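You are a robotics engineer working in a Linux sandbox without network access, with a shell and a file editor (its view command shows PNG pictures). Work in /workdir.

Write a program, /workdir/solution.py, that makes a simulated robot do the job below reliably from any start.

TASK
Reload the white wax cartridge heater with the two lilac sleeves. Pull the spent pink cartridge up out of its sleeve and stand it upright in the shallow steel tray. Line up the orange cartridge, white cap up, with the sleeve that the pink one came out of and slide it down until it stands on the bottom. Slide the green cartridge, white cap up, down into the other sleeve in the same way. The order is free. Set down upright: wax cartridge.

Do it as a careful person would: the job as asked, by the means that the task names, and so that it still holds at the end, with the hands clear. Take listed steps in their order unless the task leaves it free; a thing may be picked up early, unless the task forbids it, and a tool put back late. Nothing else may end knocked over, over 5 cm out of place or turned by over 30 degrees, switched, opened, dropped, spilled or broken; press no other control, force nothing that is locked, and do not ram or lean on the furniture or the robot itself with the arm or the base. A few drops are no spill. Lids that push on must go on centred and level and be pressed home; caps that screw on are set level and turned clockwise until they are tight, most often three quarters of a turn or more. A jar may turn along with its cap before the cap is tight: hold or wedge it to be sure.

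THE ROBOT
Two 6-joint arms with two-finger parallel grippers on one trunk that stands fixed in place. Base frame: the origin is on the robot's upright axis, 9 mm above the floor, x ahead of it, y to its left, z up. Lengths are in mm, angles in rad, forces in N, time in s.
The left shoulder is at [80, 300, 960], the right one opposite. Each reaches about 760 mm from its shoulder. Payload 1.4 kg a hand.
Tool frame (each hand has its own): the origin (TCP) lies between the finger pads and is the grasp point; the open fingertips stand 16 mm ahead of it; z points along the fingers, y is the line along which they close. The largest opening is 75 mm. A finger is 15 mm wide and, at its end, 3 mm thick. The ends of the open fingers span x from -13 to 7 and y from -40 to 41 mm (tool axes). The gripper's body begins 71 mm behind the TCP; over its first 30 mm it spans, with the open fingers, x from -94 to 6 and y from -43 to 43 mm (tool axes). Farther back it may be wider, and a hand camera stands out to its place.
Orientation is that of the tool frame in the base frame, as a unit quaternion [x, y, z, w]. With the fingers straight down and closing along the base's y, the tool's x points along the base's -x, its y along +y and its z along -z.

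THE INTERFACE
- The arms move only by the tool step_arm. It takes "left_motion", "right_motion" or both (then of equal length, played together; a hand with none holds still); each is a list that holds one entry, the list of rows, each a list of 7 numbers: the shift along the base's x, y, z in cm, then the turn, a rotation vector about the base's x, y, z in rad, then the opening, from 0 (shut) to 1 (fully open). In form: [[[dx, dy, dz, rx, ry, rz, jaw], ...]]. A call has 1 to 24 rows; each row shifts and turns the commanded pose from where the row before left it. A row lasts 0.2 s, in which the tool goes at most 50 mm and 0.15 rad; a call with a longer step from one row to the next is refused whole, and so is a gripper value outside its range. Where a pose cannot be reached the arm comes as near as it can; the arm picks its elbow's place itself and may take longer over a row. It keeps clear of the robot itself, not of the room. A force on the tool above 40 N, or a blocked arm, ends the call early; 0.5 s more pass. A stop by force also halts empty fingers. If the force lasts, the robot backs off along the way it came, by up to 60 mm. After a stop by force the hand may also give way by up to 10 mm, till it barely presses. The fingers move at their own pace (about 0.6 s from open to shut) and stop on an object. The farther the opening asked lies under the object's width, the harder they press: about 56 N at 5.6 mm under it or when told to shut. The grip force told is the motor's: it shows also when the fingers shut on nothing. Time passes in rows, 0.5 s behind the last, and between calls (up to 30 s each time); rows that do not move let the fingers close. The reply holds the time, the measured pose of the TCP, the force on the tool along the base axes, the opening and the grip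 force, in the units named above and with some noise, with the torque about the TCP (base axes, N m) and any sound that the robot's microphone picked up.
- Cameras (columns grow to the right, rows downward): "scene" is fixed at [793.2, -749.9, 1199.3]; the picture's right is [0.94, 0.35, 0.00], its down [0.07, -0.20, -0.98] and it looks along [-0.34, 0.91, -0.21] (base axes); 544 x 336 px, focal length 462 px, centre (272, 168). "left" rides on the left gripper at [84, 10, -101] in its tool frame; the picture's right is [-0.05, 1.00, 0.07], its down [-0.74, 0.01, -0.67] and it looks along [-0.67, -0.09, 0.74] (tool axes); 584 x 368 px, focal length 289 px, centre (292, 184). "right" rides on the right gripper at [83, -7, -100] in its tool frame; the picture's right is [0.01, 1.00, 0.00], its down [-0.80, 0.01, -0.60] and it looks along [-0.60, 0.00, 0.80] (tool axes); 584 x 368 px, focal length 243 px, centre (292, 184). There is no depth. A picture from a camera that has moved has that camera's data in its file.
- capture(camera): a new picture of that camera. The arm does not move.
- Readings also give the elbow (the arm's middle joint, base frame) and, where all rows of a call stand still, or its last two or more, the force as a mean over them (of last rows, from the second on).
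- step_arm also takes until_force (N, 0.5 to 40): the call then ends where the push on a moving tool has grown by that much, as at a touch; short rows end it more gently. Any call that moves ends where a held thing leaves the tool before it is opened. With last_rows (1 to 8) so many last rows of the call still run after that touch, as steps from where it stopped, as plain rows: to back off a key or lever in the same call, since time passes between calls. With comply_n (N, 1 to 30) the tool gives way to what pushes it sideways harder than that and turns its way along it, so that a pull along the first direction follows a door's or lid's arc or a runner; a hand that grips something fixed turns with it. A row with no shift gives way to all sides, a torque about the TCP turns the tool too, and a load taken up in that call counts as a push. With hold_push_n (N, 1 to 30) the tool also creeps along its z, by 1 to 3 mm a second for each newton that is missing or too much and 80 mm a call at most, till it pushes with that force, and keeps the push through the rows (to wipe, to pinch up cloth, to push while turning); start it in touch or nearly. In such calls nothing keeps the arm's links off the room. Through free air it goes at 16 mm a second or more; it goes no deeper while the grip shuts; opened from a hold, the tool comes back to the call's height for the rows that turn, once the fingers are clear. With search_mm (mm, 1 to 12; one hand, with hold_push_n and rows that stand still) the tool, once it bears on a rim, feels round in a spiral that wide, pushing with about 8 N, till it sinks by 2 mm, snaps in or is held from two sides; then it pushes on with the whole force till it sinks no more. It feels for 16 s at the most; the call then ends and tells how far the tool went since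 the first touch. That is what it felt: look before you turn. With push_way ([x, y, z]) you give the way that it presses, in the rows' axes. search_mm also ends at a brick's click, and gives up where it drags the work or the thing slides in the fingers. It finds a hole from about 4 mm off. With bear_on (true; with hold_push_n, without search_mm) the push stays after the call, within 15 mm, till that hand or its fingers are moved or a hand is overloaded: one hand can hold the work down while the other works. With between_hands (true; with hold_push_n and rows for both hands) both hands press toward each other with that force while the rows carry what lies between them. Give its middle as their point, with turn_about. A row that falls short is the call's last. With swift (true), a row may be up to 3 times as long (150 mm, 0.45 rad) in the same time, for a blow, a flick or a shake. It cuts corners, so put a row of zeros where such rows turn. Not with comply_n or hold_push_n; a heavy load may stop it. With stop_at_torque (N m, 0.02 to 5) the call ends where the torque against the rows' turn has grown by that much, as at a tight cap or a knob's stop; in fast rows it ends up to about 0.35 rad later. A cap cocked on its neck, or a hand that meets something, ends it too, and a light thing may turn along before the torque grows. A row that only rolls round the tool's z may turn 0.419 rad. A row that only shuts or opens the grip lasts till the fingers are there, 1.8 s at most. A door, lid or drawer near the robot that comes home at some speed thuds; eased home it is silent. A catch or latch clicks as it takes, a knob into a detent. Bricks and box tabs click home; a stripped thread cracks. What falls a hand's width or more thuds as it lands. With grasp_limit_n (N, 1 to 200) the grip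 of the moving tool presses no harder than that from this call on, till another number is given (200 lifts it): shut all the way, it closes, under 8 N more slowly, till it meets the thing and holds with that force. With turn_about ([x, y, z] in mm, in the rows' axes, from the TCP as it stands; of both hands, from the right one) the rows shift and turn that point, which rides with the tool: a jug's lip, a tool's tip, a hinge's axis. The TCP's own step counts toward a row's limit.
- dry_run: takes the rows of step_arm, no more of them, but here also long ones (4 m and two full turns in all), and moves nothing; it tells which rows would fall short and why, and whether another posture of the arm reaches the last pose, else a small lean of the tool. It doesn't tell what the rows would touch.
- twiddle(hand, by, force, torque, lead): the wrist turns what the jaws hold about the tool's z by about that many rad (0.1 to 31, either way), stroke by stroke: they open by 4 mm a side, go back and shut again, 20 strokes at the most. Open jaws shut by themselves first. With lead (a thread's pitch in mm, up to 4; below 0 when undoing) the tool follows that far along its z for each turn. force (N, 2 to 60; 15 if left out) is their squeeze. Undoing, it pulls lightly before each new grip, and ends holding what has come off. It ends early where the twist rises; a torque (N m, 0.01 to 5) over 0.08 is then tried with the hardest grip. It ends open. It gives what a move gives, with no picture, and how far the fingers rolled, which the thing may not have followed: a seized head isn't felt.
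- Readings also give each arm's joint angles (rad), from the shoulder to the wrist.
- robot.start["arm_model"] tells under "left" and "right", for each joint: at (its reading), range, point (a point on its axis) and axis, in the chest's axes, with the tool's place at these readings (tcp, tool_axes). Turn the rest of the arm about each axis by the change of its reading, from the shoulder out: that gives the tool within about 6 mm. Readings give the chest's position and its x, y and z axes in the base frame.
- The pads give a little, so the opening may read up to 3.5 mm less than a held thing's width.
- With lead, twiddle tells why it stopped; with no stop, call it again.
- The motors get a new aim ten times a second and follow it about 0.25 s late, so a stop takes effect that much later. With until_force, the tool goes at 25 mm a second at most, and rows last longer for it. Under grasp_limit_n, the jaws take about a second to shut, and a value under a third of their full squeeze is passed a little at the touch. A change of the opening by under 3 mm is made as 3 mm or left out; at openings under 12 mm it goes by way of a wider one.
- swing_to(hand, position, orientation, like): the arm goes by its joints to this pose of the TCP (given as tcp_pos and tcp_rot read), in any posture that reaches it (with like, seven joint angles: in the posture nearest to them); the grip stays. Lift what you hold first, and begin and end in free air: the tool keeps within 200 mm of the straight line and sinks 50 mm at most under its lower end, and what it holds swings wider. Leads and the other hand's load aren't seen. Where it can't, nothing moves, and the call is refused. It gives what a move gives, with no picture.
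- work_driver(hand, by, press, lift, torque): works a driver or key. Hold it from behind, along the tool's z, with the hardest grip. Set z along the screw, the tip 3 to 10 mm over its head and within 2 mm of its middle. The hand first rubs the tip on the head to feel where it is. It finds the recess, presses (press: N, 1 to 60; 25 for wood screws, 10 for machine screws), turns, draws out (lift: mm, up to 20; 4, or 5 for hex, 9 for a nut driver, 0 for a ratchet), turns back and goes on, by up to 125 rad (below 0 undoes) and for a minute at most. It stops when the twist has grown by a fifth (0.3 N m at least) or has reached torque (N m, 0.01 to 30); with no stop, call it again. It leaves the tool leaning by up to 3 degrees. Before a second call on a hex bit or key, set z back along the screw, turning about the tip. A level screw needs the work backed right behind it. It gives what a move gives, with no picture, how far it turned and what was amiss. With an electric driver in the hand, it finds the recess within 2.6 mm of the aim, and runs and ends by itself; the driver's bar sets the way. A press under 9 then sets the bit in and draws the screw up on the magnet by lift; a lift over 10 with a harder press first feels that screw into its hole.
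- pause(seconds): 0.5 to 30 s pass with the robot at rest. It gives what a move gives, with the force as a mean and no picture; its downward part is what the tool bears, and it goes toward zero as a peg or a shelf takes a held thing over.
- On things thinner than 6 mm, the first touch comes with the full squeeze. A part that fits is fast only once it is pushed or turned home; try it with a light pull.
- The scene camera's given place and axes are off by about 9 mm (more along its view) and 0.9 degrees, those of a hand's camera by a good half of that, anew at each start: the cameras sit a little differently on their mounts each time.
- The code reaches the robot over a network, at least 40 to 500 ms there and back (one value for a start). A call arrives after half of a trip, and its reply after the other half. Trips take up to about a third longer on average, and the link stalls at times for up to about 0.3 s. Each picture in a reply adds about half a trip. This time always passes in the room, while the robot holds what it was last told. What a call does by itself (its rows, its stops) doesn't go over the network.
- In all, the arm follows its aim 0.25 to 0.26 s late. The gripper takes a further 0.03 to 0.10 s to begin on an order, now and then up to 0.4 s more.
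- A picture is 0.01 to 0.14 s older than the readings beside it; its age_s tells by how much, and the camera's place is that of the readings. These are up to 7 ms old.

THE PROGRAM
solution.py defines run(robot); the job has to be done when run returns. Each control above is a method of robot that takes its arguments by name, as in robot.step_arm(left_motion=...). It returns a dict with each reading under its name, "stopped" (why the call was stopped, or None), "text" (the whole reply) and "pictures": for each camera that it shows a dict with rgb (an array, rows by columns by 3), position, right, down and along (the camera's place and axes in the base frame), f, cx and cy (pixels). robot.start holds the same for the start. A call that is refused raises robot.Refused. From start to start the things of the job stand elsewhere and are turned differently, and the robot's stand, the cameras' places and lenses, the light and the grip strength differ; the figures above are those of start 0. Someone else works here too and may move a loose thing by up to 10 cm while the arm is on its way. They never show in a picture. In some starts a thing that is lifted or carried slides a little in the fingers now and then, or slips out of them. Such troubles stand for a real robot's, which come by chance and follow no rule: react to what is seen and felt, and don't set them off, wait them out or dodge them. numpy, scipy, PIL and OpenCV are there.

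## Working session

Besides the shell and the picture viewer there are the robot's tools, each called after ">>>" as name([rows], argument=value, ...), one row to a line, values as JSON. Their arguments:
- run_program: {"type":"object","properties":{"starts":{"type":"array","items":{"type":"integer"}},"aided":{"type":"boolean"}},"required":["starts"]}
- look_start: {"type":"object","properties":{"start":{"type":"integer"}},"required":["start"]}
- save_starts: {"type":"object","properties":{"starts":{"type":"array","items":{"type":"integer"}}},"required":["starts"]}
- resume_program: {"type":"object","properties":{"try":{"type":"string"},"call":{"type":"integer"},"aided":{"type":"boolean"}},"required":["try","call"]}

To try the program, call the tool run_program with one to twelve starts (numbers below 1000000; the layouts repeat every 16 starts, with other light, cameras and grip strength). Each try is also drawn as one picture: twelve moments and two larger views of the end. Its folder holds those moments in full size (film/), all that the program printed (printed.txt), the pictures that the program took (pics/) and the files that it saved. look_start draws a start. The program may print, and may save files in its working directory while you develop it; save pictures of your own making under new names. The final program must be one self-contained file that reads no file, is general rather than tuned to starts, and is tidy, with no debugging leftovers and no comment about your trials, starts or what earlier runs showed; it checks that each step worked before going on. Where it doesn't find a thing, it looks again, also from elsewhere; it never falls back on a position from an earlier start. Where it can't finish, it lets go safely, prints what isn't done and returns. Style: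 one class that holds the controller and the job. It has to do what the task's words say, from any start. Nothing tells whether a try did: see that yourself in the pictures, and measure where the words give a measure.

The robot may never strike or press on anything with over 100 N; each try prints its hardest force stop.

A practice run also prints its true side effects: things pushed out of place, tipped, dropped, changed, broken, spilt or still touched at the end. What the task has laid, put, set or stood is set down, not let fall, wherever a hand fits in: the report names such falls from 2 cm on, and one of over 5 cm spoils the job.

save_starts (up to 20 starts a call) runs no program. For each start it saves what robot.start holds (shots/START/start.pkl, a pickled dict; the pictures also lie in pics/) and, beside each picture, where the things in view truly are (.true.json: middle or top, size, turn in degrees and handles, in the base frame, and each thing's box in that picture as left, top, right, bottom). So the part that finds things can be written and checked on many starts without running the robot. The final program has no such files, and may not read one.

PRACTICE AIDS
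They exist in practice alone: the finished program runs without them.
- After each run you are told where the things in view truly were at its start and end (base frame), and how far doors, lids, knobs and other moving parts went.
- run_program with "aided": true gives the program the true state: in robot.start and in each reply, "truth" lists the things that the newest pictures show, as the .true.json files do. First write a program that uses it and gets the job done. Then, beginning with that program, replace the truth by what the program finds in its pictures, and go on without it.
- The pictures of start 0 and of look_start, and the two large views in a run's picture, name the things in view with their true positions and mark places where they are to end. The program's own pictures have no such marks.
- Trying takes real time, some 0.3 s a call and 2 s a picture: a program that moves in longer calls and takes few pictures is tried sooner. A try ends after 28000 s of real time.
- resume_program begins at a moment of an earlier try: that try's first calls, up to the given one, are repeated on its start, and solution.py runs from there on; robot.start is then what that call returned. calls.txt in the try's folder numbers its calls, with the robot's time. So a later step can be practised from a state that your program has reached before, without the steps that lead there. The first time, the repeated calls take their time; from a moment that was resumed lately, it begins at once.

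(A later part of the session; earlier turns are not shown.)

View /workdir/runs/016_start1003/film.png

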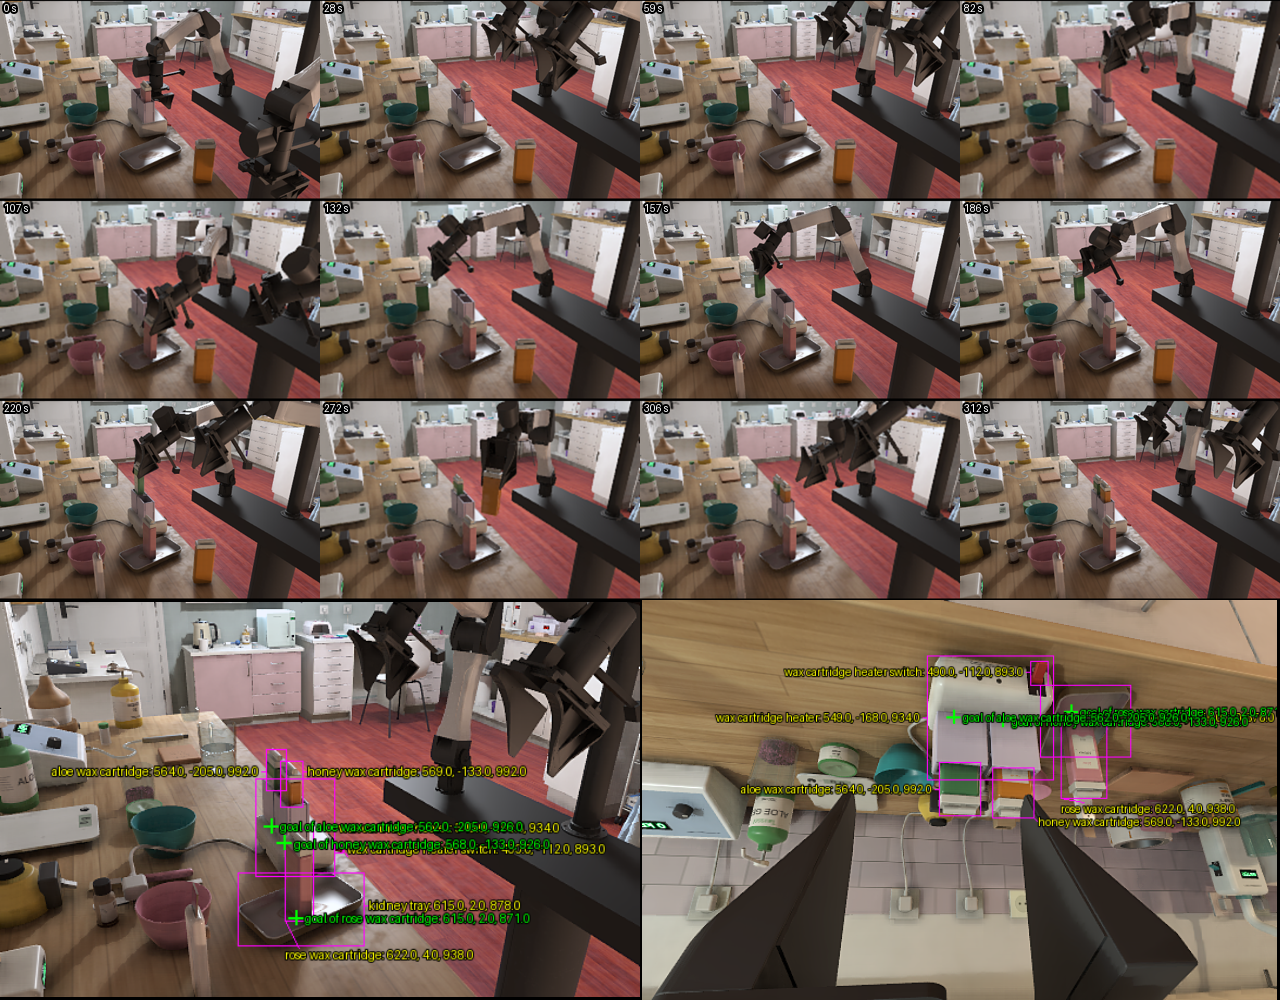

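View /workdir/runs/016_start1007/film.png

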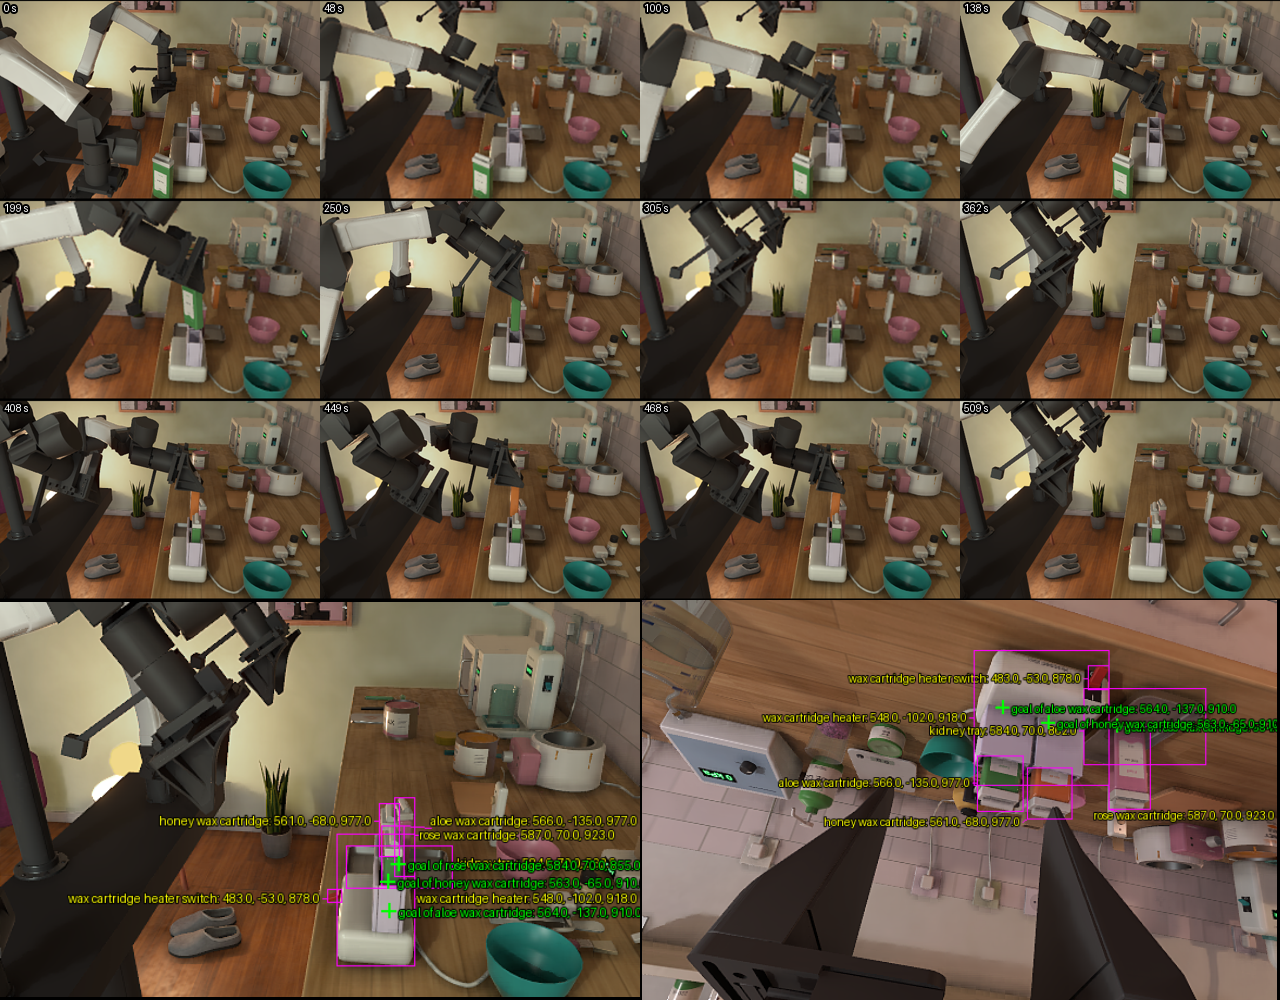

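>>> run_program(starts=[1012,1013,1014,1015,52016,52017,52018,52019,52020,52021,52022,52023], aided=false)

```text
start 1012: the program ran to its end; ended at 283 s after 231 calls; force stops 0; side effects: none; picture: runs/017_start1012/film.png
truly, at the start (base frame, mm): rose wax cartridge middle [608.0, -52.0, 984.0], turned -91.0 degrees; kidney tray top [636.0, 88.0, 862.0], turned 9.0 degrees; honey wax cartridge middle [628.0, 265.0, 926.0], turned -157.0 degrees; left cartridge sleeve top [608.0, -52.0, 917.0], turned -91.0 degrees; aloe wax cartridge middle [639.0, -400.0, 926.0], turned -138.0 degrees; right cartridge sleeve top [607.0, -124.0, 917.0], turned -91.0 degrees; wax cartridge heater middle [592.0, -88.0, 925.0], turned -91.0 degrees; kidney tray middle [636.0, 88.0, 869.0], turned 9.0 degrees; water jug middle [612.0, -588.0, 922.0], turned 89.0 degrees; top tool drawer middle [676.0, 91.0, 704.0], slid to 0.0 (shut 0.0, open 336.0); wax cartridge heater cord middle [761.0, -140.0, 879.0]; open clay mask pot middle [826.0, -321.0, 879.0], turned -91.0 degrees; teal mask bowl middle [819.0, -192.0, 892.0], turned 1.0 degrees; silicone practice pad middle [828.0, 379.0, 866.0], turned -91.0 degrees; ultrasonic skin scrubber middle [824.0, 199.0, 936.0], turned -91.0 degrees
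truly, at the end (base frame, mm): rose wax cartridge middle [628.0, 88.0, 930.0], turned -72.0 degrees; kidney tray top [636.0, 88.0, 862.0], turned 9.0 degrees; honey wax cartridge middle [609.0, -53.0, 984.0], turned 90.0 degrees; left cartridge sleeve top [608.0, -52.0, 917.0], turned -91.0 degrees; aloe wax cartridge middle [610.0, -123.0, 984.0], turned -90.0 degrees; right cartridge sleeve top [607.0, -124.0, 917.0], turned -91.0 degrees; wax cartridge heater switch middle [528.0, -37.0, 885.0], turned to -0.0 degrees (shut 0.0, open 50.0); wax cartridge heater middle [592.0, -87.0, 925.0], turned -91.0 degrees; kidney tray middle [636.0, 88.0, 869.0], turned 9.0 degrees
truly, parts that move: top tool drawer slides from 0 (shut) to 336 (open) mm: 0 at the start, 0 to 0 on the way, 0 at the end; wax cartridge heater switch turns from 0 (shut) to 50 (open) degrees: -0 at the start, -0 to -0 on the way, -0 at the end; ultrasonic skin scrubber power button slides from 0 (shut) to 4 (open) mm: -0 at the start, -0 to -0 on the way, -0 at the end; bench scale tare button slides from 0 (shut) to 2 (open) mm: -0 at the start, -0 to -0 on the way, -0 at the end; vortex mixer switch turns from 0 (shut) to 50 (open) degrees: -0 at the start, -0 to -0 on the way, -0 at the end
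The heater is reloaded and the spent cartridge stands in the tray.

start 1013: the program ran to its end; ended at 361 s after 287 calls; force stops 0; side effects: none; picture: runs/017_start1013/film.png
truly, at the start (base frame, mm): rose wax cartridge middle [615.0, -109.0, 985.0], turned -84.0 degrees; kidney tray top [627.0, 29.0, 863.0], turned -12.0 degrees; honey wax cartridge middle [555.0, 220.0, 927.0], turned 64.0 degrees; left cartridge sleeve top [615.0, -109.0, 918.0], turned -84.0 degrees; aloe wax cartridge middle [699.0, -254.0, 927.0], turned 31.0 degrees; wax cartridge heater switch middle [535.0, -104.0, 885.0], turned to -0.0 degrees (shut 0.0, open 50.0); wax cartridge heater middle [604.0, -146.0, 926.0], turned -84.0 degrees; kidney tray middle [627.0, 29.0, 870.0], turned -12.0 degrees; silicone practice pad middle [782.0, 345.0, 867.0], turned -84.0 degrees; wax cartridge heater cord middle [779.0, -178.0, 880.0]; top tool drawer middle [666.0, 41.0, 705.0], slid to 0.0 (shut 0.0, open 336.0); ultrasonic skin scrubber middle [799.0, 166.0, 937.0], turned -84.0 degrees; honey wax tin middle [776.0, 526.0, 904.0], turned -84.0 degrees; teal mask bowl middle [832.0, -228.0, 893.0], turned 34.0 degrees
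truly, at the end (base frame, mm): rose wax cartridge middle [634.0, 28.0, 931.0], turned -83.0 degrees; kidney tray top [627.0, 29.0, 863.0], turned -12.0 degrees; honey wax cartridge middle [618.0, -108.0, 985.0], turned 96.0 degrees; left cartridge sleeve top [615.0, -109.0, 918.0], turned -84.0 degrees; aloe wax cartridge middle [626.0, -179.0, 985.0], turned -84.0 degrees; right cartridge sleeve top [623.0, -181.0, 918.0], turned -84.0 degrees; wax cartridge heater switch middle [535.0, -104.0, 885.0], turned to -0.0 degrees (shut 0.0, open 50.0); wax cartridge heater middle [604.0, -146.0, 926.0], turned -84.0 degrees; kidney tray middle [627.0, 29.0, 870.0], turned -12.0 degrees
truly, parts that move: wax cartridge heater switch turns from 0 (shut) to 50 (open) degrees: -0 at the start, -0 to -0 on the way, -0 at the end; top tool drawer slides from 0 (shut) to 336 (open) mm: 0 at the start, 0 to 0 on the way, 0 at the end; ultrasonic skin scrubber power button slides from 0 (shut) to 4 (open) mm: -0 at the start, -0 to -0 on the way, -0 at the end; bench scale tare button slides from 0 (shut) to 2 (open) mm: -0 at the start, -0 to -0 on the way, -0 at the end; vortex mixer switch turns from 0 (shut) to 50 (open) degrees: -0 at the start, -0 to -0 on the way, -0 at the end; wax tin heater dial turns from 0 (shut) to 180 (open) degrees: 0 at the start, 0 to 0 on the way, 0 at the end
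The heater is reloaded and the spent cartridge stands in the tray.

start 1014: the program ran to its end; ended at 291 s after 223 calls; force stops 0; side effects: none; picture: runs/017_start1014/film.png
truly, at the start (base frame, mm): rose wax cartridge middle [577.0, -135.0, 977.0], turned -96.0 degrees; kidney tray top [616.0, -2.0, 856.0], turned 4.0 degrees; honey wax cartridge middle [670.0, 155.0, 919.0], turned -147.0 degrees; aloe wax cartridge middle [519.0, -373.0, 919.0], turned 24.0 degrees; right cartridge sleeve top [570.0, -206.0, 911.0], turned -96.0 degrees; wax cartridge heater middle [558.0, -169.0, 919.0], turned -96.0 degrees; wax cartridge heater switch middle [499.0, -113.0, 878.0], turned to -0.0 degrees (shut 0.0, open 50.0); wax cartridge heater cord middle [724.0, -238.0, 867.0]; teal mask bowl middle [754.0, -301.0, 885.0], turned -44.0 degrees; kidney tray middle [616.0, -2.0, 863.0], turned 4.0 degrees; water jug middle [536.0, -670.0, 915.0], turned 84.0 degrees; open clay mask pot middle [772.0, -421.0, 873.0], turned -96.0 degrees; wax bead cup middle [761.0, -530.0, 895.0], turned -6.0 degrees; mask brush middle [817.0, -199.0, 859.0], turned -6.0 degrees; silicone practice pad middle [832.0, 277.0, 860.0], turned -96.0 degrees; top tool drawer middle [656.0, 2.0, 698.0], slid to 0.0 (shut 0.0, open 336.0)
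truly, at the end (base frame, mm): rose wax cartridge middle [618.0, -2.0, 923.0], turned -96.0 degrees; kidney tray top [616.0, -2.0, 856.0], turned 4.0 degrees; honey wax cartridge middle [579.0, -134.0, 977.0], turned 84.0 degrees; left cartridge sleeve top [577.0, -135.0, 911.0], turned -96.0 degrees; aloe wax cartridge middle [572.0, -207.0, 977.0], turned 84.0 degrees; right cartridge sleeve top [570.0, -206.0, 911.0], turned -96.0 degrees; wax cartridge heater switch middle [498.0, -113.0, 878.0], turned to -0.0 degrees (shut 0.0, open 50.0); wax cartridge heater middle [558.0, -169.0, 919.0], turned -96.0 degrees; kidney tray middle [616.0, -2.0, 863.0], turned 4.0 degrees
truly, parts that move: wax cartridge heater switch turns from 0 (shut) to 50 (open) degrees: -0 at the start, -0 to -0 on the way, -0 at the end; top tool drawer slides from 0 (shut) to 336 (open) mm: 0 at the start, 0 to 0 on the way, 0 at the end; ultrasonic skin scrubber power button slides from 0 (shut) to 4 (open) mm: -0 at the start, -0 to -0 on the way, -0 at the end; bench scale tare button slides from 0 (shut) to 2 (open) mm: -0 at the start, -0 to -0 on the way, -0 at the end; vortex mixer switch turns from 0 (shut) to 50 (open) degrees: -0 at the start, -0 to -0 on the way, -0 at the end
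The heater is reloaded and the spent cartridge stands in the tray.

start 1015: the program ran to its end; ended at 347 s after 248 calls; force stops 0; side effects: none; picture: runs/017_start1015/film.png
truly, at the start (base frame, mm): rose wax cartridge middle [598.0, -129.0, 981.0], turned -94.0 degrees; honey wax cartridge middle [545.0, 197.0, 923.0], turned 35.0 degrees; left cartridge sleeve top [598.0, -129.0, 914.0], turned -94.0 degrees; aloe wax cartridge middle [544.0, -369.0, 923.0], turned 55.0 degrees; right cartridge sleeve top [593.0, -201.0, 914.0], turned -94.0 degrees; wax cartridge heater switch middle [520.0, -109.0, 882.0], turned to -0.0 degrees (shut 0.0, open 50.0); wax cartridge heater middle [580.0, -164.0, 922.0], turned -94.0 degrees; wax cartridge heater cord middle [743.0, -236.0, 867.0]; kidney tray middle [647.0, 21.0, 866.0], turned 11.0 degrees; water jug middle [572.0, -665.0, 919.0], turned 86.0 degrees; teal mask bowl middle [814.0, -291.0, 889.0], turned -4.0 degrees; open clay mask pot middle [801.0, -410.0, 876.0], turned -94.0 degrees; mask brush middle [816.0, -193.0, 863.0], turned -14.0 degrees; top tool drawer middle [675.0, 10.0, 702.0], slid to 0.0 (shut 0.0, open 336.0); silicone practice pad middle [843.0, 289.0, 863.0], turned -94.0 degrees
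truly, at the end (base frame, mm): rose wax cartridge middle [644.0, 18.0, 927.0], turned -81.0 degrees; kidney tray top [647.0, 21.0, 859.0], turned 11.0 degrees; honey wax cartridge middle [601.0, -128.0, 981.0], turned -94.0 degrees; left cartridge sleeve top [598.0, -129.0, 914.0], turned -94.0 degrees; aloe wax cartridge middle [595.0, -201.0, 981.0], turned 86.0 degrees; right cartridge sleeve top [593.0, -201.0, 914.0], turned -94.0 degrees; wax cartridge heater switch middle [520.0, -109.0, 882.0], turned to -0.0 degrees (shut 0.0, open 50.0); wax cartridge heater middle [580.0, -164.0, 922.0], turned -94.0 degrees; kidney tray middle [647.0, 21.0, 866.0], turned 11.0 degrees
truly, parts that move: wax cartridge heater switch turns from 0 (shut) to 50 (open) degrees: -0 at the start, -0 to -0 on the way, -0 at the end; top tool drawer slides from 0 (shut) to 336 (open) mm: 0 at the start, 0 to 0 on the way, 0 at the end; ultrasonic skin scrubber power button slides from 0 (shut) to 4 (open) mm: -0 at the start, -0 to -0 on the way, -0 at the end; vortex mixer switch turns from 0 (shut) to 50 (open) degrees: -0 at the start, -0 to -0 on the way, -0 at the end
Setback: the orange cartridge slid in the fingers and was set back.
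The heater is reloaded and the spent cartridge stands in the tray.

start 52016: the program ran to its end; ended at 297 s after 243 calls; force stops 0; side effects: none; picture: runs/017_start52016/film.png
truly, at the start (base frame, mm): rose wax cartridge middle [592.0, -62.0, 975.0], turned -94.0 degrees; kidney tray top [622.0, 76.0, 854.0], turned 3.0 degrees; honey wax cartridge middle [683.0, 238.0, 917.0], turned -44.0 degrees; left cartridge sleeve top [592.0, -62.0, 909.0], turned -94.0 degrees; aloe wax cartridge middle [647.0, -268.0, 917.0], turned -122.0 degrees; wax cartridge heater middle [574.0, -97.0, 917.0], turned -94.0 degrees; kidney tray middle [622.0, 76.0, 861.0], turned 3.0 degrees; water jug middle [570.0, -599.0, 913.0], turned 86.0 degrees; wax cartridge heater cord middle [738.0, -168.0, 861.0]; top tool drawer middle [667.0, 77.0, 696.0], slid to 0.0 (shut 0.0, open 336.0); open clay mask pot middle [797.0, -342.0, 871.0], turned -94.0 degrees; wax bead cup middle [790.0, -452.0, 893.0], turned -4.0 degrees; ultrasonic skin scrubber power button middle [807.0, 179.0, 943.0], slid to -0.0 (shut 0.0, open 4.0); teal mask bowl middle [822.0, -217.0, 883.0], turned -13.0 degrees; ultrasonic skin scrubber middle [820.0, 178.0, 928.0], turned -94.0 degrees
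truly, at the end (base frame, mm): rose wax cartridge middle [616.0, 78.0, 921.0], turned -77.0 degrees; kidney tray top [622.0, 76.0, 854.0], turned 3.0 degrees; honey wax cartridge middle [594.0, -62.0, 975.0], turned -93.0 degrees; left cartridge sleeve top [592.0, -62.0, 909.0], turned -94.0 degrees; aloe wax cartridge middle [590.0, -135.0, 975.0], turned -94.0 degrees; right cartridge sleeve top [588.0, -134.0, 909.0], turned -94.0 degrees; wax cartridge heater switch middle [513.0, -44.0, 876.0], turned to -0.0 degrees (shut 0.0, open 50.0); wax cartridge heater middle [574.0, -97.0, 917.0], turned -94.0 degrees; kidney tray middle [622.0, 76.0, 861.0], turned 3.0 degrees
truly, parts that move: top tool drawer slides from 0 (shut) to 336 (open) mm: 0 at the start, 0 to 0 on the way, 0 at the end; ultrasonic skin scrubber power button slides from 0 (shut) to 4 (open) mm: -0 at the start, -0 to -0 on the way, -0 at the end; wax cartridge heater switch turns from 0 (shut) to 50 (open) degrees: -0 at the start, -0 to -0 on the way, -0 at the end; vortex mixer switch turns from 0 (shut) to 50 (open) degrees: -0 at the start, -0 to -0 on the way, -0 at the end; wax tin heater dial turns from 0 (shut) to 180 (open) degrees: 0 at the start, 0 to 0 on the way, 0 at the end
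The heater is reloaded and the spent cartridge stands in the tray.

start 52017: the program ran to its end; ended at 235 s after 199 calls; force stops 0; side effects: none; picture: runs/017_start52017/film.png
truly, at the start (base frame, mm): rose wax cartridge middle [613.0, -25.0, 981.0], turned -88.0 degrees; kidney tray top [634.0, 120.0, 860.0], turned -17.0 degrees; honey wax cartridge middle [558.0, 244.0, 923.0], turned -142.0 degrees; left cartridge sleeve top [613.0, -25.0, 915.0], turned -88.0 degrees; aloe wax cartridge middle [678.0, -265.0, 923.0], turned -63.0 degrees; right cartridge sleeve top [616.0, -97.0, 915.0], turned -88.0 degrees; kidney tray middle [634.0, 120.0, 867.0], turned -17.0 degrees; wax cartridge heater middle [599.0, -62.0, 923.0], turned -88.0 degrees; water jug middle [646.0, -561.0, 919.0], turned 92.0 degrees; top tool drawer middle [673.0, 121.0, 702.0], slid to 0.0 (shut 0.0, open 336.0); teal mask bowl middle [780.0, -149.0, 889.0], turned -50.0 degrees; ultrasonic skin scrubber middle [815.0, 237.0, 934.0], turned -88.0 degrees; silicone practice pad middle [810.0, 417.0, 864.0], turned -88.0 degrees; wax cartridge heater cord middle [779.0, -99.0, 870.0]
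truly, at the end (base frame, mm): rose wax cartridge middle [617.0, 127.0, 927.0], turned -56.0 degrees; kidney tray top [634.0, 120.0, 860.0], turned -17.0 degrees; honey wax cartridge middle [611.0, -25.0, 981.0], turned -88.0 degrees; left cartridge sleeve top [613.0, -25.0, 915.0], turned -88.0 degrees; aloe wax cartridge middle [616.0, -97.0, 981.0], turned -88.0 degrees; right cartridge sleeve top [616.0, -97.0, 915.0], turned -88.0 degrees; wax cartridge heater switch middle [533.0, -14.0, 882.0], turned to -0.0 degrees (shut 0.0, open 50.0); wax cartridge heater middle [599.0, -62.0, 923.0], turned -88.0 degrees; kidney tray middle [634.0, 120.0, 867.0], turned -17.0 degrees
truly, parts that move: top tool drawer slides from 0 (shut) to 336 (open) mm: 0 at the start, 0 to 0 on the way, 0 at the end; wax cartridge heater switch turns from 0 (shut) to 50 (open) degrees: -0 at the start, -0 to -0 on the way, -0 at the end; ultrasonic skin scrubber power button slides from 0 (shut) to 4 (open) mm: -0 at the start, -0 to -0 on the way, -0 at the end; bench scale tare button slides from 0 (shut) to 2 (open) mm: -0 at the start, -0 to -0 on the way, -0 at the end; vortex mixer switch turns from 0 (shut) to 50 (open) degrees: -0 at the start, -0 to -0 on the way, -0 at the end
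The heater is reloaded and the spent cartridge stands in the tray.

start 52018: the program ran to its end; ended at 298 s after 241 calls; force stops 0; side effects: none; picture: runs/017_start52018/film.png
truly, at the start (base frame, mm): rose wax cartridge middle [582.0, -85.0, 986.0], turned -97.0 degrees; kidney tray top [629.0, 49.0, 864.0], turned -24.0 degrees; honey wax cartridge middle [721.0, 227.0, 928.0], turned -116.0 degrees; left cartridge sleeve top [582.0, -85.0, 919.0], turned -97.0 degrees; aloe wax cartridge middle [604.0, -253.0, 928.0], turned -160.0 degrees; right cartridge sleeve top [574.0, -156.0, 919.0], turned -97.0 degrees; wax cartridge heater middle [563.0, -119.0, 927.0], turned -97.0 degrees; water jug middle [533.0, -619.0, 924.0], turned 83.0 degrees; wax cartridge heater cord middle [722.0, -198.0, 872.0]; kidney tray middle [629.0, 49.0, 871.0], turned -24.0 degrees; teal mask bowl middle [791.0, -256.0, 894.0], turned -7.0 degrees; wax bead cup middle [760.0, -484.0, 904.0], turned -7.0 degrees; top tool drawer middle [665.0, 50.0, 707.0], slid to 0.0 (shut 0.0, open 336.0); silicone practice pad middle [845.0, 322.0, 868.0], turned -97.0 degrees
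truly, at the end (base frame, mm): rose wax cartridge middle [624.0, 55.0, 932.0], turned -75.0 degrees; kidney tray top [629.0, 49.0, 864.0], turned -24.0 degrees; honey wax cartridge middle [582.0, -83.0, 986.0], turned -95.0 degrees; left cartridge sleeve top [582.0, -85.0, 919.0], turned -97.0 degrees; aloe wax cartridge middle [577.0, -154.0, 986.0], turned 83.0 degrees; right cartridge sleeve top [574.0, -156.0, 919.0], turned -97.0 degrees; wax cartridge heater switch middle [505.0, -62.0, 887.0], turned to -0.0 degrees (shut 0.0, open 50.0); wax cartridge heater middle [563.0, -119.0, 927.0], turned -97.0 degrees; kidney tray middle [629.0, 49.0, 871.0], turned -24.0 degrees
truly, parts that move: top tool drawer slides from 0 (shut) to 336 (open) mm: 0 at the start, 0 to 0 on the way, 0 at the end; wax cartridge heater switch turns from 0 (shut) to 50 (open) degrees: -0 at the start, -0 to -0 on the way, -0 at the end; ultrasonic skin scrubber power button slides from 0 (shut) to 4 (open) mm: -0 at the start, -0 to -0 on the way, -0 at the end; bench scale tare button slides from 0 (shut) to 2 (open) mm: -0 at the start, -0 to -0 on the way, -0 at the end; vortex mixer switch turns from 0 (shut) to 50 (open) degrees: -0 at the start, -0 to -0 on the way, -0 at the end; wax tin heater dial turns from 0 (shut) to 180 (open) degrees: 0 at the start, 0 to 0 on the way, 0 at the end
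The heater is reloaded and the spent cartridge stands in the tray.

start 52019: the program ran to its end; ended at 363 s after 223 calls; force stops 0; side effects: none; picture: runs/017_start52019/film.png
truly, at the start (base frame, mm): rose wax cartridge middle [632.0, -37.0, 976.0], turned -89.0 degrees; kidney tray top [666.0, 119.0, 854.0], turned -17.0 degrees; honey wax cartridge middle [542.0, 354.0, 918.0], turned 180.0 degrees; left cartridge sleeve top [632.0, -37.0, 909.0], turned -89.0 degrees; aloe wax cartridge middle [634.0, -200.0, 918.0], turned -38.0 degrees; right cartridge sleeve top [633.0, -109.0, 909.0], turned -89.0 degrees; wax cartridge heater switch middle [552.0, -25.0, 877.0], turned to -0.0 degrees (shut 0.0, open 50.0); wax cartridge heater middle [617.0, -73.0, 917.0], turned -89.0 degrees; kidney tray middle [666.0, 119.0, 861.0], turned -17.0 degrees; water jug middle [656.0, -573.0, 914.0], turned 91.0 degrees; top tool drawer middle [695.0, 108.0, 697.0], slid to 0.0 (shut 0.0, open 336.0); ultrasonic skin scrubber middle [838.0, 222.0, 929.0], turned -89.0 degrees
truly, at the end (base frame, mm): rose wax cartridge middle [650.0, 124.0, 922.0], turned -58.0 degrees; kidney tray top [666.0, 119.0, 854.0], turned -17.0 degrees; honey wax cartridge middle [634.0, -36.0, 976.0], turned 92.0 degrees; left cartridge sleeve top [631.0, -37.0, 909.0], turned -88.0 degrees; aloe wax cartridge middle [631.0, -109.0, 976.0], turned -88.0 degrees; right cartridge sleeve top [633.0, -109.0, 909.0], turned -88.0 degrees; wax cartridge heater switch middle [551.0, -25.0, 877.0], turned to -0.0 degrees (shut 0.0, open 50.0); wax cartridge heater middle [617.0, -73.0, 917.0], turned -88.0 degrees; kidney tray middle [666.0, 119.0, 861.0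], turned -17.0 degrees
truly, parts that move: wax cartridge heater switch turns from 0 (shut) to 50 (open) degrees: -0 at the start, -0 to -0 on the way, -0 at the end; top tool drawer slides from 0 (shut) to 336 (open) mm: 0 at the start, 0 to 0 on the way, 0 at the end; ultrasonic skin scrubber power button slides from 0 (shut) to 4 (open) mm: -0 at the start, -0 to -0 on the way, -0 at the end; wax tin heater dial turns from 0 (shut) to 180 (open) degrees: 0 at the start, 0 to 0 on the way, 0 at the end
The heater is reloaded and the spent cartridge stands in the tray.

start 52020: the program ran to its end; ended at 297 s after 227 calls; force stops 0; side effects: none; picture: runs/017_start52020/film.png
truly, at the start (base frame, mm): rose wax cartridge middle [608.0, -52.0, 984.0], turned -91.0 degrees; kidney tray top [636.0, 88.0, 862.0], turned 9.0 degrees; honey wax cartridge middle [628.0, 265.0, 926.0], turned -157.0 degrees; left cartridge sleeve top [608.0, -52.0, 917.0], turned -91.0 degrees; aloe wax cartridge middle [639.0, -400.0, 926.0], turned -138.0 degrees; right cartridge sleeve top [607.0, -124.0, 917.0], turned -91.0 degrees; wax cartridge heater middle [592.0, -88.0, 925.0], turned -91.0 degrees; wax cartridge heater switch middle [529.0, -37.0, 885.0], turned to -0.0 degrees (shut 0.0, open 50.0); kidney tray middle [636.0, 88.0, 869.0], turned 9.0 degrees; water jug middle [612.0, -588.0, 922.0], turned 89.0 degrees; top tool drawer middle [676.0, 91.0, 704.0], slid to 0.0 (shut 0.0, open 336.0); wax cartridge heater cord middle [761.0, -140.0, 879.0]; open clay mask pot middle [826.0, -321.0, 879.0], turned -91.0 degrees; teal mask bowl middle [819.0, -192.0, 892.0], turned 1.0 degrees; ultrasonic skin scrubber middle [824.0,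 199.0, 936.0], turned -91.0 degrees; wax bead cup middle [825.0, -431.0, 902.0], turned -1.0 degrees
truly, at the end (base frame, mm): rose wax cartridge middle [640.0, 88.0, 930.0], turned -71.0 degrees; kidney tray top [636.0, 88.0, 862.0], turned 9.0 degrees; honey wax cartridge middle [610.0, -51.0, 984.0], turned 89.0 degrees; left cartridge sleeve top [608.0, -52.0, 917.0], turned -91.0 degrees; aloe wax cartridge middle [609.0, -125.0, 984.0], turned -91.0 degrees; right cartridge sleeve top [607.0, -124.0, 917.0], turned -91.0 degrees; wax cartridge heater switch middle [529.0, -37.0, 885.0], turned to -0.0 degrees (shut 0.0, open 50.0); wax cartridge heater middle [592.0, -88.0, 925.0], turned -91.0 degrees; kidney tray middle [636.0, 88.0, 869.0], turned 9.0 degrees
truly, parts that move: wax cartridge heater switch turns from 0 (shut) to 50 (open) degrees: -0 at the start, -0 to -0 on the way, -0 at the end; top tool drawer slides from 0 (shut) to 336 (open) mm: 0 at the start, 0 to 0 on the way, 0 at the end; ultrasonic skin scrubber power button slides from 0 (shut) to 4 (open) mm: -0 at the start, -0 to -0 on the way, -0 at the end; bench scale tare button slides from 0 (shut) to 2 (open) mm: -0 at the start, -0 to -0 on the way, -0 at the end; vortex mixer switch turns from 0 (shut) to 50 (open) degrees: -0 at the start, -0 to -0 on the way, -0 at the end
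The heater is reloaded and the spent cartridge stands in the tray.

start 52021: the program ran to its end; ended at 449 s after 326 calls; force stops 0; side effects: none; picture: runs/017_start52021/film.png
truly, at the start (base frame, mm): rose wax cartridge middle [615.0, -109.0, 985.0], turned -84.0 degrees; kidney tray top [627.0, 29.0, 863.0], turned -12.0 degrees; honey wax cartridge middle [555.0, 220.0, 927.0], turned 64.0 degrees; left cartridge sleeve top [615.0, -109.0, 918.0], turned -84.0 degrees; aloe wax cartridge middle [699.0, -254.0, 927.0], turned 31.0 degrees; right cartridge sleeve top [623.0, -181.0, 918.0], turned -84.0 degrees; wax cartridge heater switch middle [535.0, -104.0, 885.0], turned to -0.0 degrees (shut 0.0, open 50.0); wax cartridge heater middle [604.0, -146.0, 926.0], turned -84.0 degrees; kidney tray middle [627.0, 29.0, 870.0], turned -12.0 degrees; silicone practice pad middle [782.0, 345.0, 867.0], turned -84.0 degrees; wax cartridge heater cord middle [779.0, -178.0, 880.0]; top tool drawer middle [666.0, 41.0, 705.0], slid to 0.0 (shut 0.0, open 336.0); ultrasonic skin scrubber power button middle [787.0, 165.0, 952.0], slid to -0.0 (shut 0.0, open 4.0); ultrasonic skin scrubber middle [799.0, 166.0, 937.0], turned -84.0 degrees; water jug middle [685.0, -641.0, 922.0], turned 96.0 degrees; teal mask bowl middle [832.0, -228.0, 893.0], turned 34.0 degrees
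truly, at the end (base frame, mm): rose wax cartridge middle [634.0, 32.0, 931.0], turned -72.0 degrees; kidney tray top [627.0, 29.0, 863.0], turned -12.0 degrees; honey wax cartridge middle [615.0, -109.0, 985.0], turned 96.0 degrees; left cartridge sleeve top [616.0, -109.0, 918.0], turned -84.0 degrees; aloe wax cartridge middle [626.0, -179.0, 985.0], turned -84.0 degrees; right cartridge sleeve top [623.0, -181.0, 918.0], turned -84.0 degrees; wax cartridge heater switch middle [535.0, -104.0, 885.0], turned to -0.0 degrees (shut 0.0, open 50.0); wax cartridge heater middle [604.0, -146.0, 926.0], turned -84.0 degrees; kidney tray middle [627.0, 29.0, 870.0], turned -12.0 degrees
truly, parts that move: wax cartridge heater switch turns from 0 (shut) to 50 (open) degrees: -0 at the start, -0 to -0 on the way, -0 at the end; top tool drawer slides from 0 (shut) to 336 (open) mm: 0 at the start, 0 to 0 on the way, 0 at the end; ultrasonic skin scrubber power button slides from 0 (shut) to 4 (open) mm: -0 at the start, -0 to -0 on the way, -0 at the end; bench scale tare button slides from 0 (shut) to 2 (open) mm: -0 at the start, -0 to -0 on the way, -0 at the end; wax tin heater dial turns from 0 (shut) to 180 (open) degrees: 0 at the start, 0 to 0 on the way, 0 at the end
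Setback: the orange cartridge slid in the fingers and was set back.
The heater is reloaded and the spent cartridge stands in the tray.

start 52022: the program ran to its end; ended at 344 s after 247 calls; force stops 0; side effects: none; picture: runs/017_start52022/film.png
truly, at the start (base frame, mm): rose wax cartridge middle [577.0, -135.0, 977.0], turned -96.0 degrees; kidney tray top [616.0, -2.0, 856.0], turned 4.0 degrees; honey wax cartridge middle [670.0, 155.0, 919.0], turned -147.0 degrees; aloe wax cartridge middle [519.0, -373.0, 919.0], turned 24.0 degrees; right cartridge sleeve top [570.0, -206.0, 911.0], turned -96.0 degrees; wax cartridge heater middle [558.0, -169.0, 919.0], turned -96.0 degrees; wax cartridge heater switch middle [499.0, -113.0, 878.0], turned to -0.0 degrees (shut 0.0, open 50.0); wax cartridge heater cord middle [724.0, -238.0, 867.0]; teal mask bowl middle [754.0, -301.0, 885.0], turned -44.0 degrees; kidney tray middle [616.0, -2.0, 863.0], turned 4.0 degrees; wax bead cup middle [761.0, -530.0, 895.0], turned -6.0 degrees; mask brush middle [817.0, -199.0, 859.0], turned -6.0 degrees; silicone practice pad middle [832.0, 277.0, 860.0], turned -96.0 degrees; top tool drawer middle [656.0, 2.0, 698.0], slid to 0.0 (shut 0.0, open 336.0); mask spatula middle [823.0, -150.0, 859.0], turned -6.0 degrees
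truly, at the end (base frame, mm): rose wax cartridge middle [619.0, -3.0, 923.0], turned -96.0 degrees; kidney tray top [616.0, -2.0, 856.0], turned 4.0 degrees; honey wax cartridge middle [578.0, -132.0, 977.0], turned -95.0 degrees; left cartridge sleeve top [576.0, -134.0, 911.0], turned -95.0 degrees; aloe wax cartridge middle [572.0, -206.0, 977.0], turned 85.0 degrees; right cartridge sleeve top [570.0, -206.0, 911.0], turned -95.0 degrees; wax cartridge heater switch middle [498.0, -113.0, 878.0], turned to -0.0 degrees (shut 0.0, open 50.0); wax cartridge heater middle [558.0, -169.0, 919.0], turned -95.0 degrees; kidney tray middle [616.0, -2.0, 863.0], turned 4.0 degrees
truly, parts that move: wax cartridge heater switch turns from 0 (shut) to 50 (open) degrees: -0 at the start, -0 to -0 on the way, -0 at the end; top tool drawer slides from 0 (shut) to 336 (open) mm: 0 at the start, 0 to 0 on the way, 0 at the end; ultrasonic skin scrubber power button slides from 0 (shut) to 4 (open) mm: -0 at the start, -0 to -0 on the way, -0 at the end; bench scale tare button slides from 0 (shut) to 2 (open) mm: -0 at the start, -0 to -0 on the way, -0 at the end; wax tin heater dial turns from 0 (shut) to 180 (open) degrees: 0 at the start, 0 to 0 on the way, 0 at the end
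Setback: the orange cartridge met something on its way down.
The heater is reloaded and the spent cartridge stands in the tray.

start 52023: the program ran to its end; ended at 337 s after 265 calls; force stops 0; side effects: none; picture: runs/017_start52023/film.png
truly, at the start (base frame, mm): rose wax cartridge middle [598.0, -129.0, 981.0], turned -94.0 degrees; kidney tray top [647.0, 21.0, 859.0], turned 11.0 degrees; honey wax cartridge middle [545.0, 197.0, 923.0], turned 35.0 degrees; aloe wax cartridge middle [544.0, -369.0, 923.0], turned 55.0 degrees; right cartridge sleeve top [593.0, -201.0, 914.0], turned -94.0 degrees; wax cartridge heater switch middle [520.0, -109.0, 882.0], turned to -0.0 degrees (shut 0.0, open 50.0); wax cartridge heater middle [580.0, -164.0, 922.0], turned -94.0 degrees; wax cartridge heater cord middle [743.0, -236.0, 867.0]; kidney tray middle [647.0, 21.0, 866.0], turned 11.0 degrees; teal mask bowl middle [814.0, -291.0, 889.0], turned -4.0 degrees; mask brush middle [816.0, -193.0, 863.0], turned -14.0 degrees; top tool drawer middle [675.0, 10.0, 702.0], slid to 0.0 (shut 0.0, open 336.0); silicone practice pad middle [843.0, 289.0, 863.0], turned -94.0 degrees
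truly, at the end (base frame, mm): rose wax cartridge middle [642.0, 20.0, 927.0], turned -80.0 degrees; kidney tray top [647.0, 21.0, 859.0], turned 11.0 degrees; honey wax cartridge middle [601.0, -127.0, 981.0], turned -94.0 degrees; left cartridge sleeve top [598.0, -129.0, 914.0], turned -94.0 degrees; aloe wax cartridge middle [595.0, -201.0, 981.0], turned 86.0 degrees; right cartridge sleeve top [593.0, -201.0, 914.0], turned -94.0 degrees; wax cartridge heater switch middle [520.0, -109.0, 882.0], turned to -0.0 degrees (shut 0.0, open 50.0); wax cartridge heater middle [580.0, -164.0, 922.0], turned -94.0 degrees; kidney tray middle [647.0, 21.0, 866.0], turned 11.0 degrees
truly, parts that move: wax cartridge heater switch turns from 0 (shut) to 50 (open) degrees: -0 at the start, -0 to -0 on the way, -0 at the end; top tool drawer slides from 0 (shut) to 336 (open) mm: 0 at the start, 0 to 0 on the way, 0 at the end; ultrasonic skin scrubber power button slides from 0 (shut) to 4 (open) mm: -0 at the start, -0 to -0 on the way, -0 at the end
Setback: the right arm was stopped: stopped in row 3 (right hand): the held thing left the tool; the commanded pose is now the measured one.
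Setback: the right hand holds nothing.
The heater is reloaded and the spent cartridge stands in the tray.
```

```bash
cd /workdir && cmp solution.py dev/full.py && echo same; grep -c . runs/01[67]_*/printed.txt | grep -v ':1$'; echo; grep -n "#" solution.py | grep -v -- "-----" | cut -c1-170; echo; grep -n "^import\|^from\|^class\|print(" solution.py; sed -n 1,45p runs/016_start1007/calls.txt | cut -c1-170; ls runs/016_start1007/pics | grep png | sed -n 14,32p | tr '\n' ' '
```

```text
same
runs/016_start1003/printed.txt:3
runs/016_start1006/printed.txt:2
runs/016_start1007/printed.txt:5
runs/016_start1011/printed.txt:2
runs/017_start1015/printed.txt:2
runs/017_start52021/printed.txt:2
runs/017_start52022/printed.txt:2
runs/017_start52023/printed.txt:3

26:# The arm. Its joints are: swing, shoulder, elbow, wrist pitch, wrist yaw, roll.
32:JOINT_SPARE = np.array([0.05, 0.05, 0.3, 0.05, 0.05, 0.05])  # room beyond these limits that no plan counts on
34:JOINT_DRAG = np.array([0.17, 0.42, 0.42, 0.38, 0.22, 0.22]) * DEG  # lag behind the aim by friction
43:# Balls (x, y, z, radius) that cover a finger (y from its pad) and the gripper's body.
49:# The things. Each has its origin under its middle; the heater's lies between the sleeves.
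61:# Poses of the left hand (x, y, z, heading and pitch in degrees); the right hand's are mirrored.
66:# The part of the counter that is searched and mapped, and the height allowed for unknown things.
224:    if lying:  # either way round, and so shallow that the fingertips stay off the counter
365:    lost = 0.12 * ramp(view.rgb[..., 0].astype(np.float32), 248, 254)  # red that overexposure cuts off
510:        # The samples of one edge share most of their error, so together they count as about two.
1044:            for name in self.held(hand):  # a load goes well over things, and stays over the counter
1121:        # A cartridge is the same after a half turn. The table's axes are hand, half turn, place, grasp.
1129:        # After setbacks in a row, chance varies the grasp or the aim, so that a failure doesn't repeat.
1197:        hands.sort(key=lambda hand: SIDE[hand] * self.tool(hand)[1, 3])  # one that reaches across leaves first
1203:            # Pictures that disagree, or setbacks in a row, hint at a false match that misleads the filter.
1284:            # Making up for sideways misses would only build up force while the cartridge is held back.

11:import itertools
12:from types import SimpleNamespace as Record
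14:import cv2
15:import numpy as np
16:from numpy.linalg import inv, norm
17:from scipy.spatial.distance import cdist
18:from scipy.spatial.transform import Rotation
71:class Setback(Exception):
597:class Reloader:
1365:            print(f"Setback: {setback}.")
1387:            print(f"Not done: the {name} cartridge doesn't stand in its place in the {HOST[name]}.")
1389:            print("The heater is reloaded and the spent cartridge stands in the tray.")
1 3.1 s step_arm
2 6.1 s step_arm
3 8.9 s step_arm
4 11.5 s step_arm
5 11.9 s capture
6 12.5 s capture
7 13.1 s capture
8 28.1 s step_arm
9 30.5 s step_arm
10 30.9 s capture
11 31.6 s capture
12 32.1 s capture
13 38.4 s step_arm
14 41.6 s step_arm
15 42.0 s capture
16 42.6 s capture
17 43.2 s capture
18 45.4 s step_arm
19 46.8 s step_arm
20 48.1 s step_arm
21 48.5 s capture
22 50.8 s step_arm
23 52.2 s step_arm
24 52.6 s capture
25 54.3 s step_arm
26 56.8 s step_arm
27 61.2 s step_arm
28 63.1 s step_arm
29 65.8 s step_arm
30 69.2 s step_arm
31 72.5 s step_arm
32 73.0 s capture
33 73.7 s capture
34 74.3 s capture
35 83.0 s step_arm
36 86.8 s step_arm
37 87.2 s capture
38 87.8 s capture
39 88.5 s capture
40 90.6 s step_arm
41 91.0 s capture
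42 93.3 s step_arm
43 93.7 s capture
44 95.5 s step_arm
45 96.8 s step_arm
029_right.png 040_left.png 041_right.png 042_scene.png 046_right.png 047_left.png 048_scene.png 050_right.png 052_right.png 062_right.png 063_left.png 067_right.png 068_left.png 069_scene.png 070_right.png 071_left.png 072_scene.png 076_right.png 077_left.png 
```

View /workdir/runs/017_start52023/film.png

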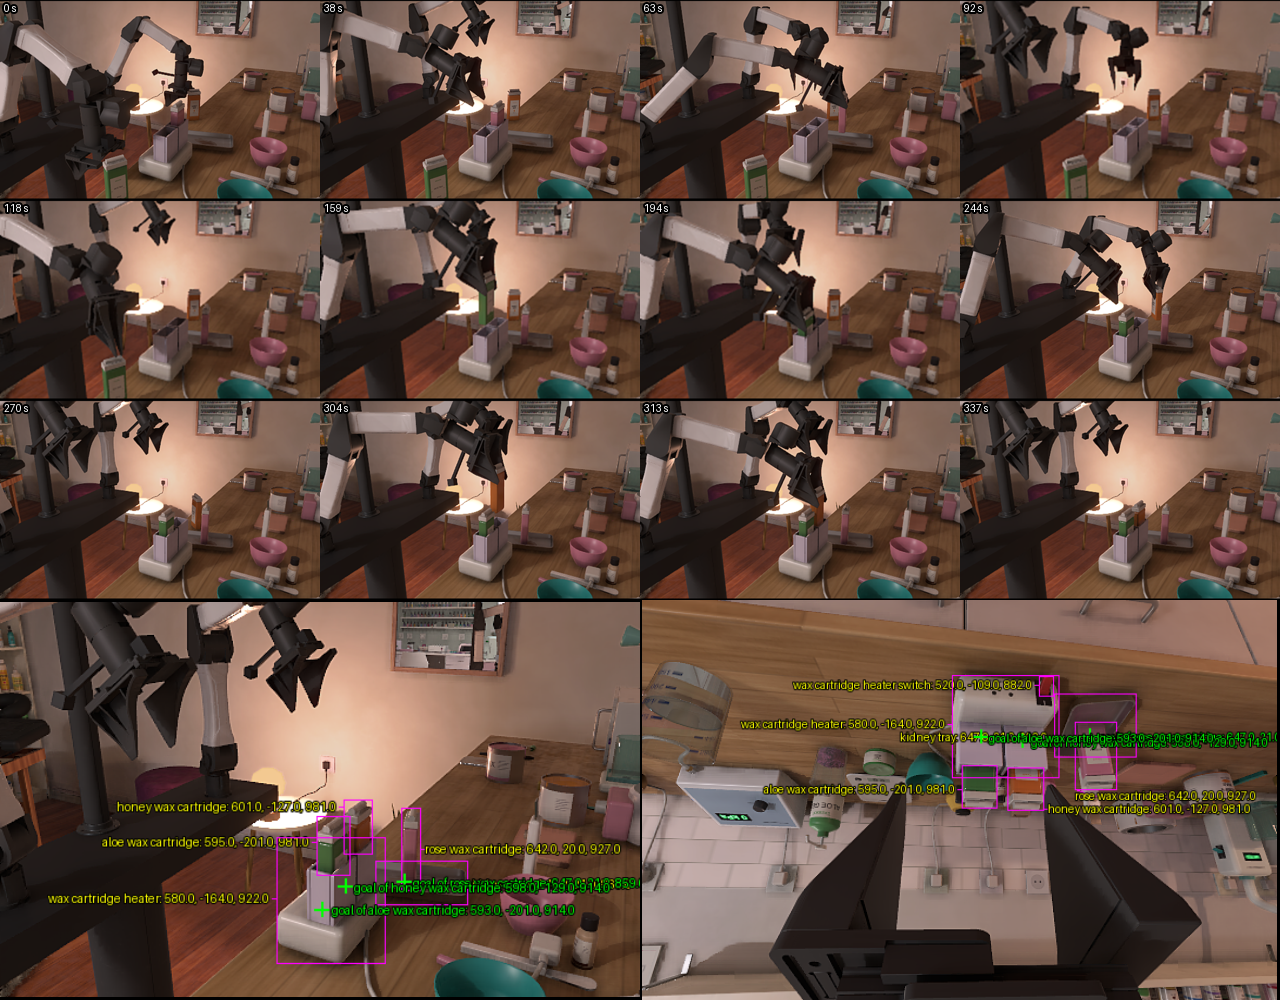

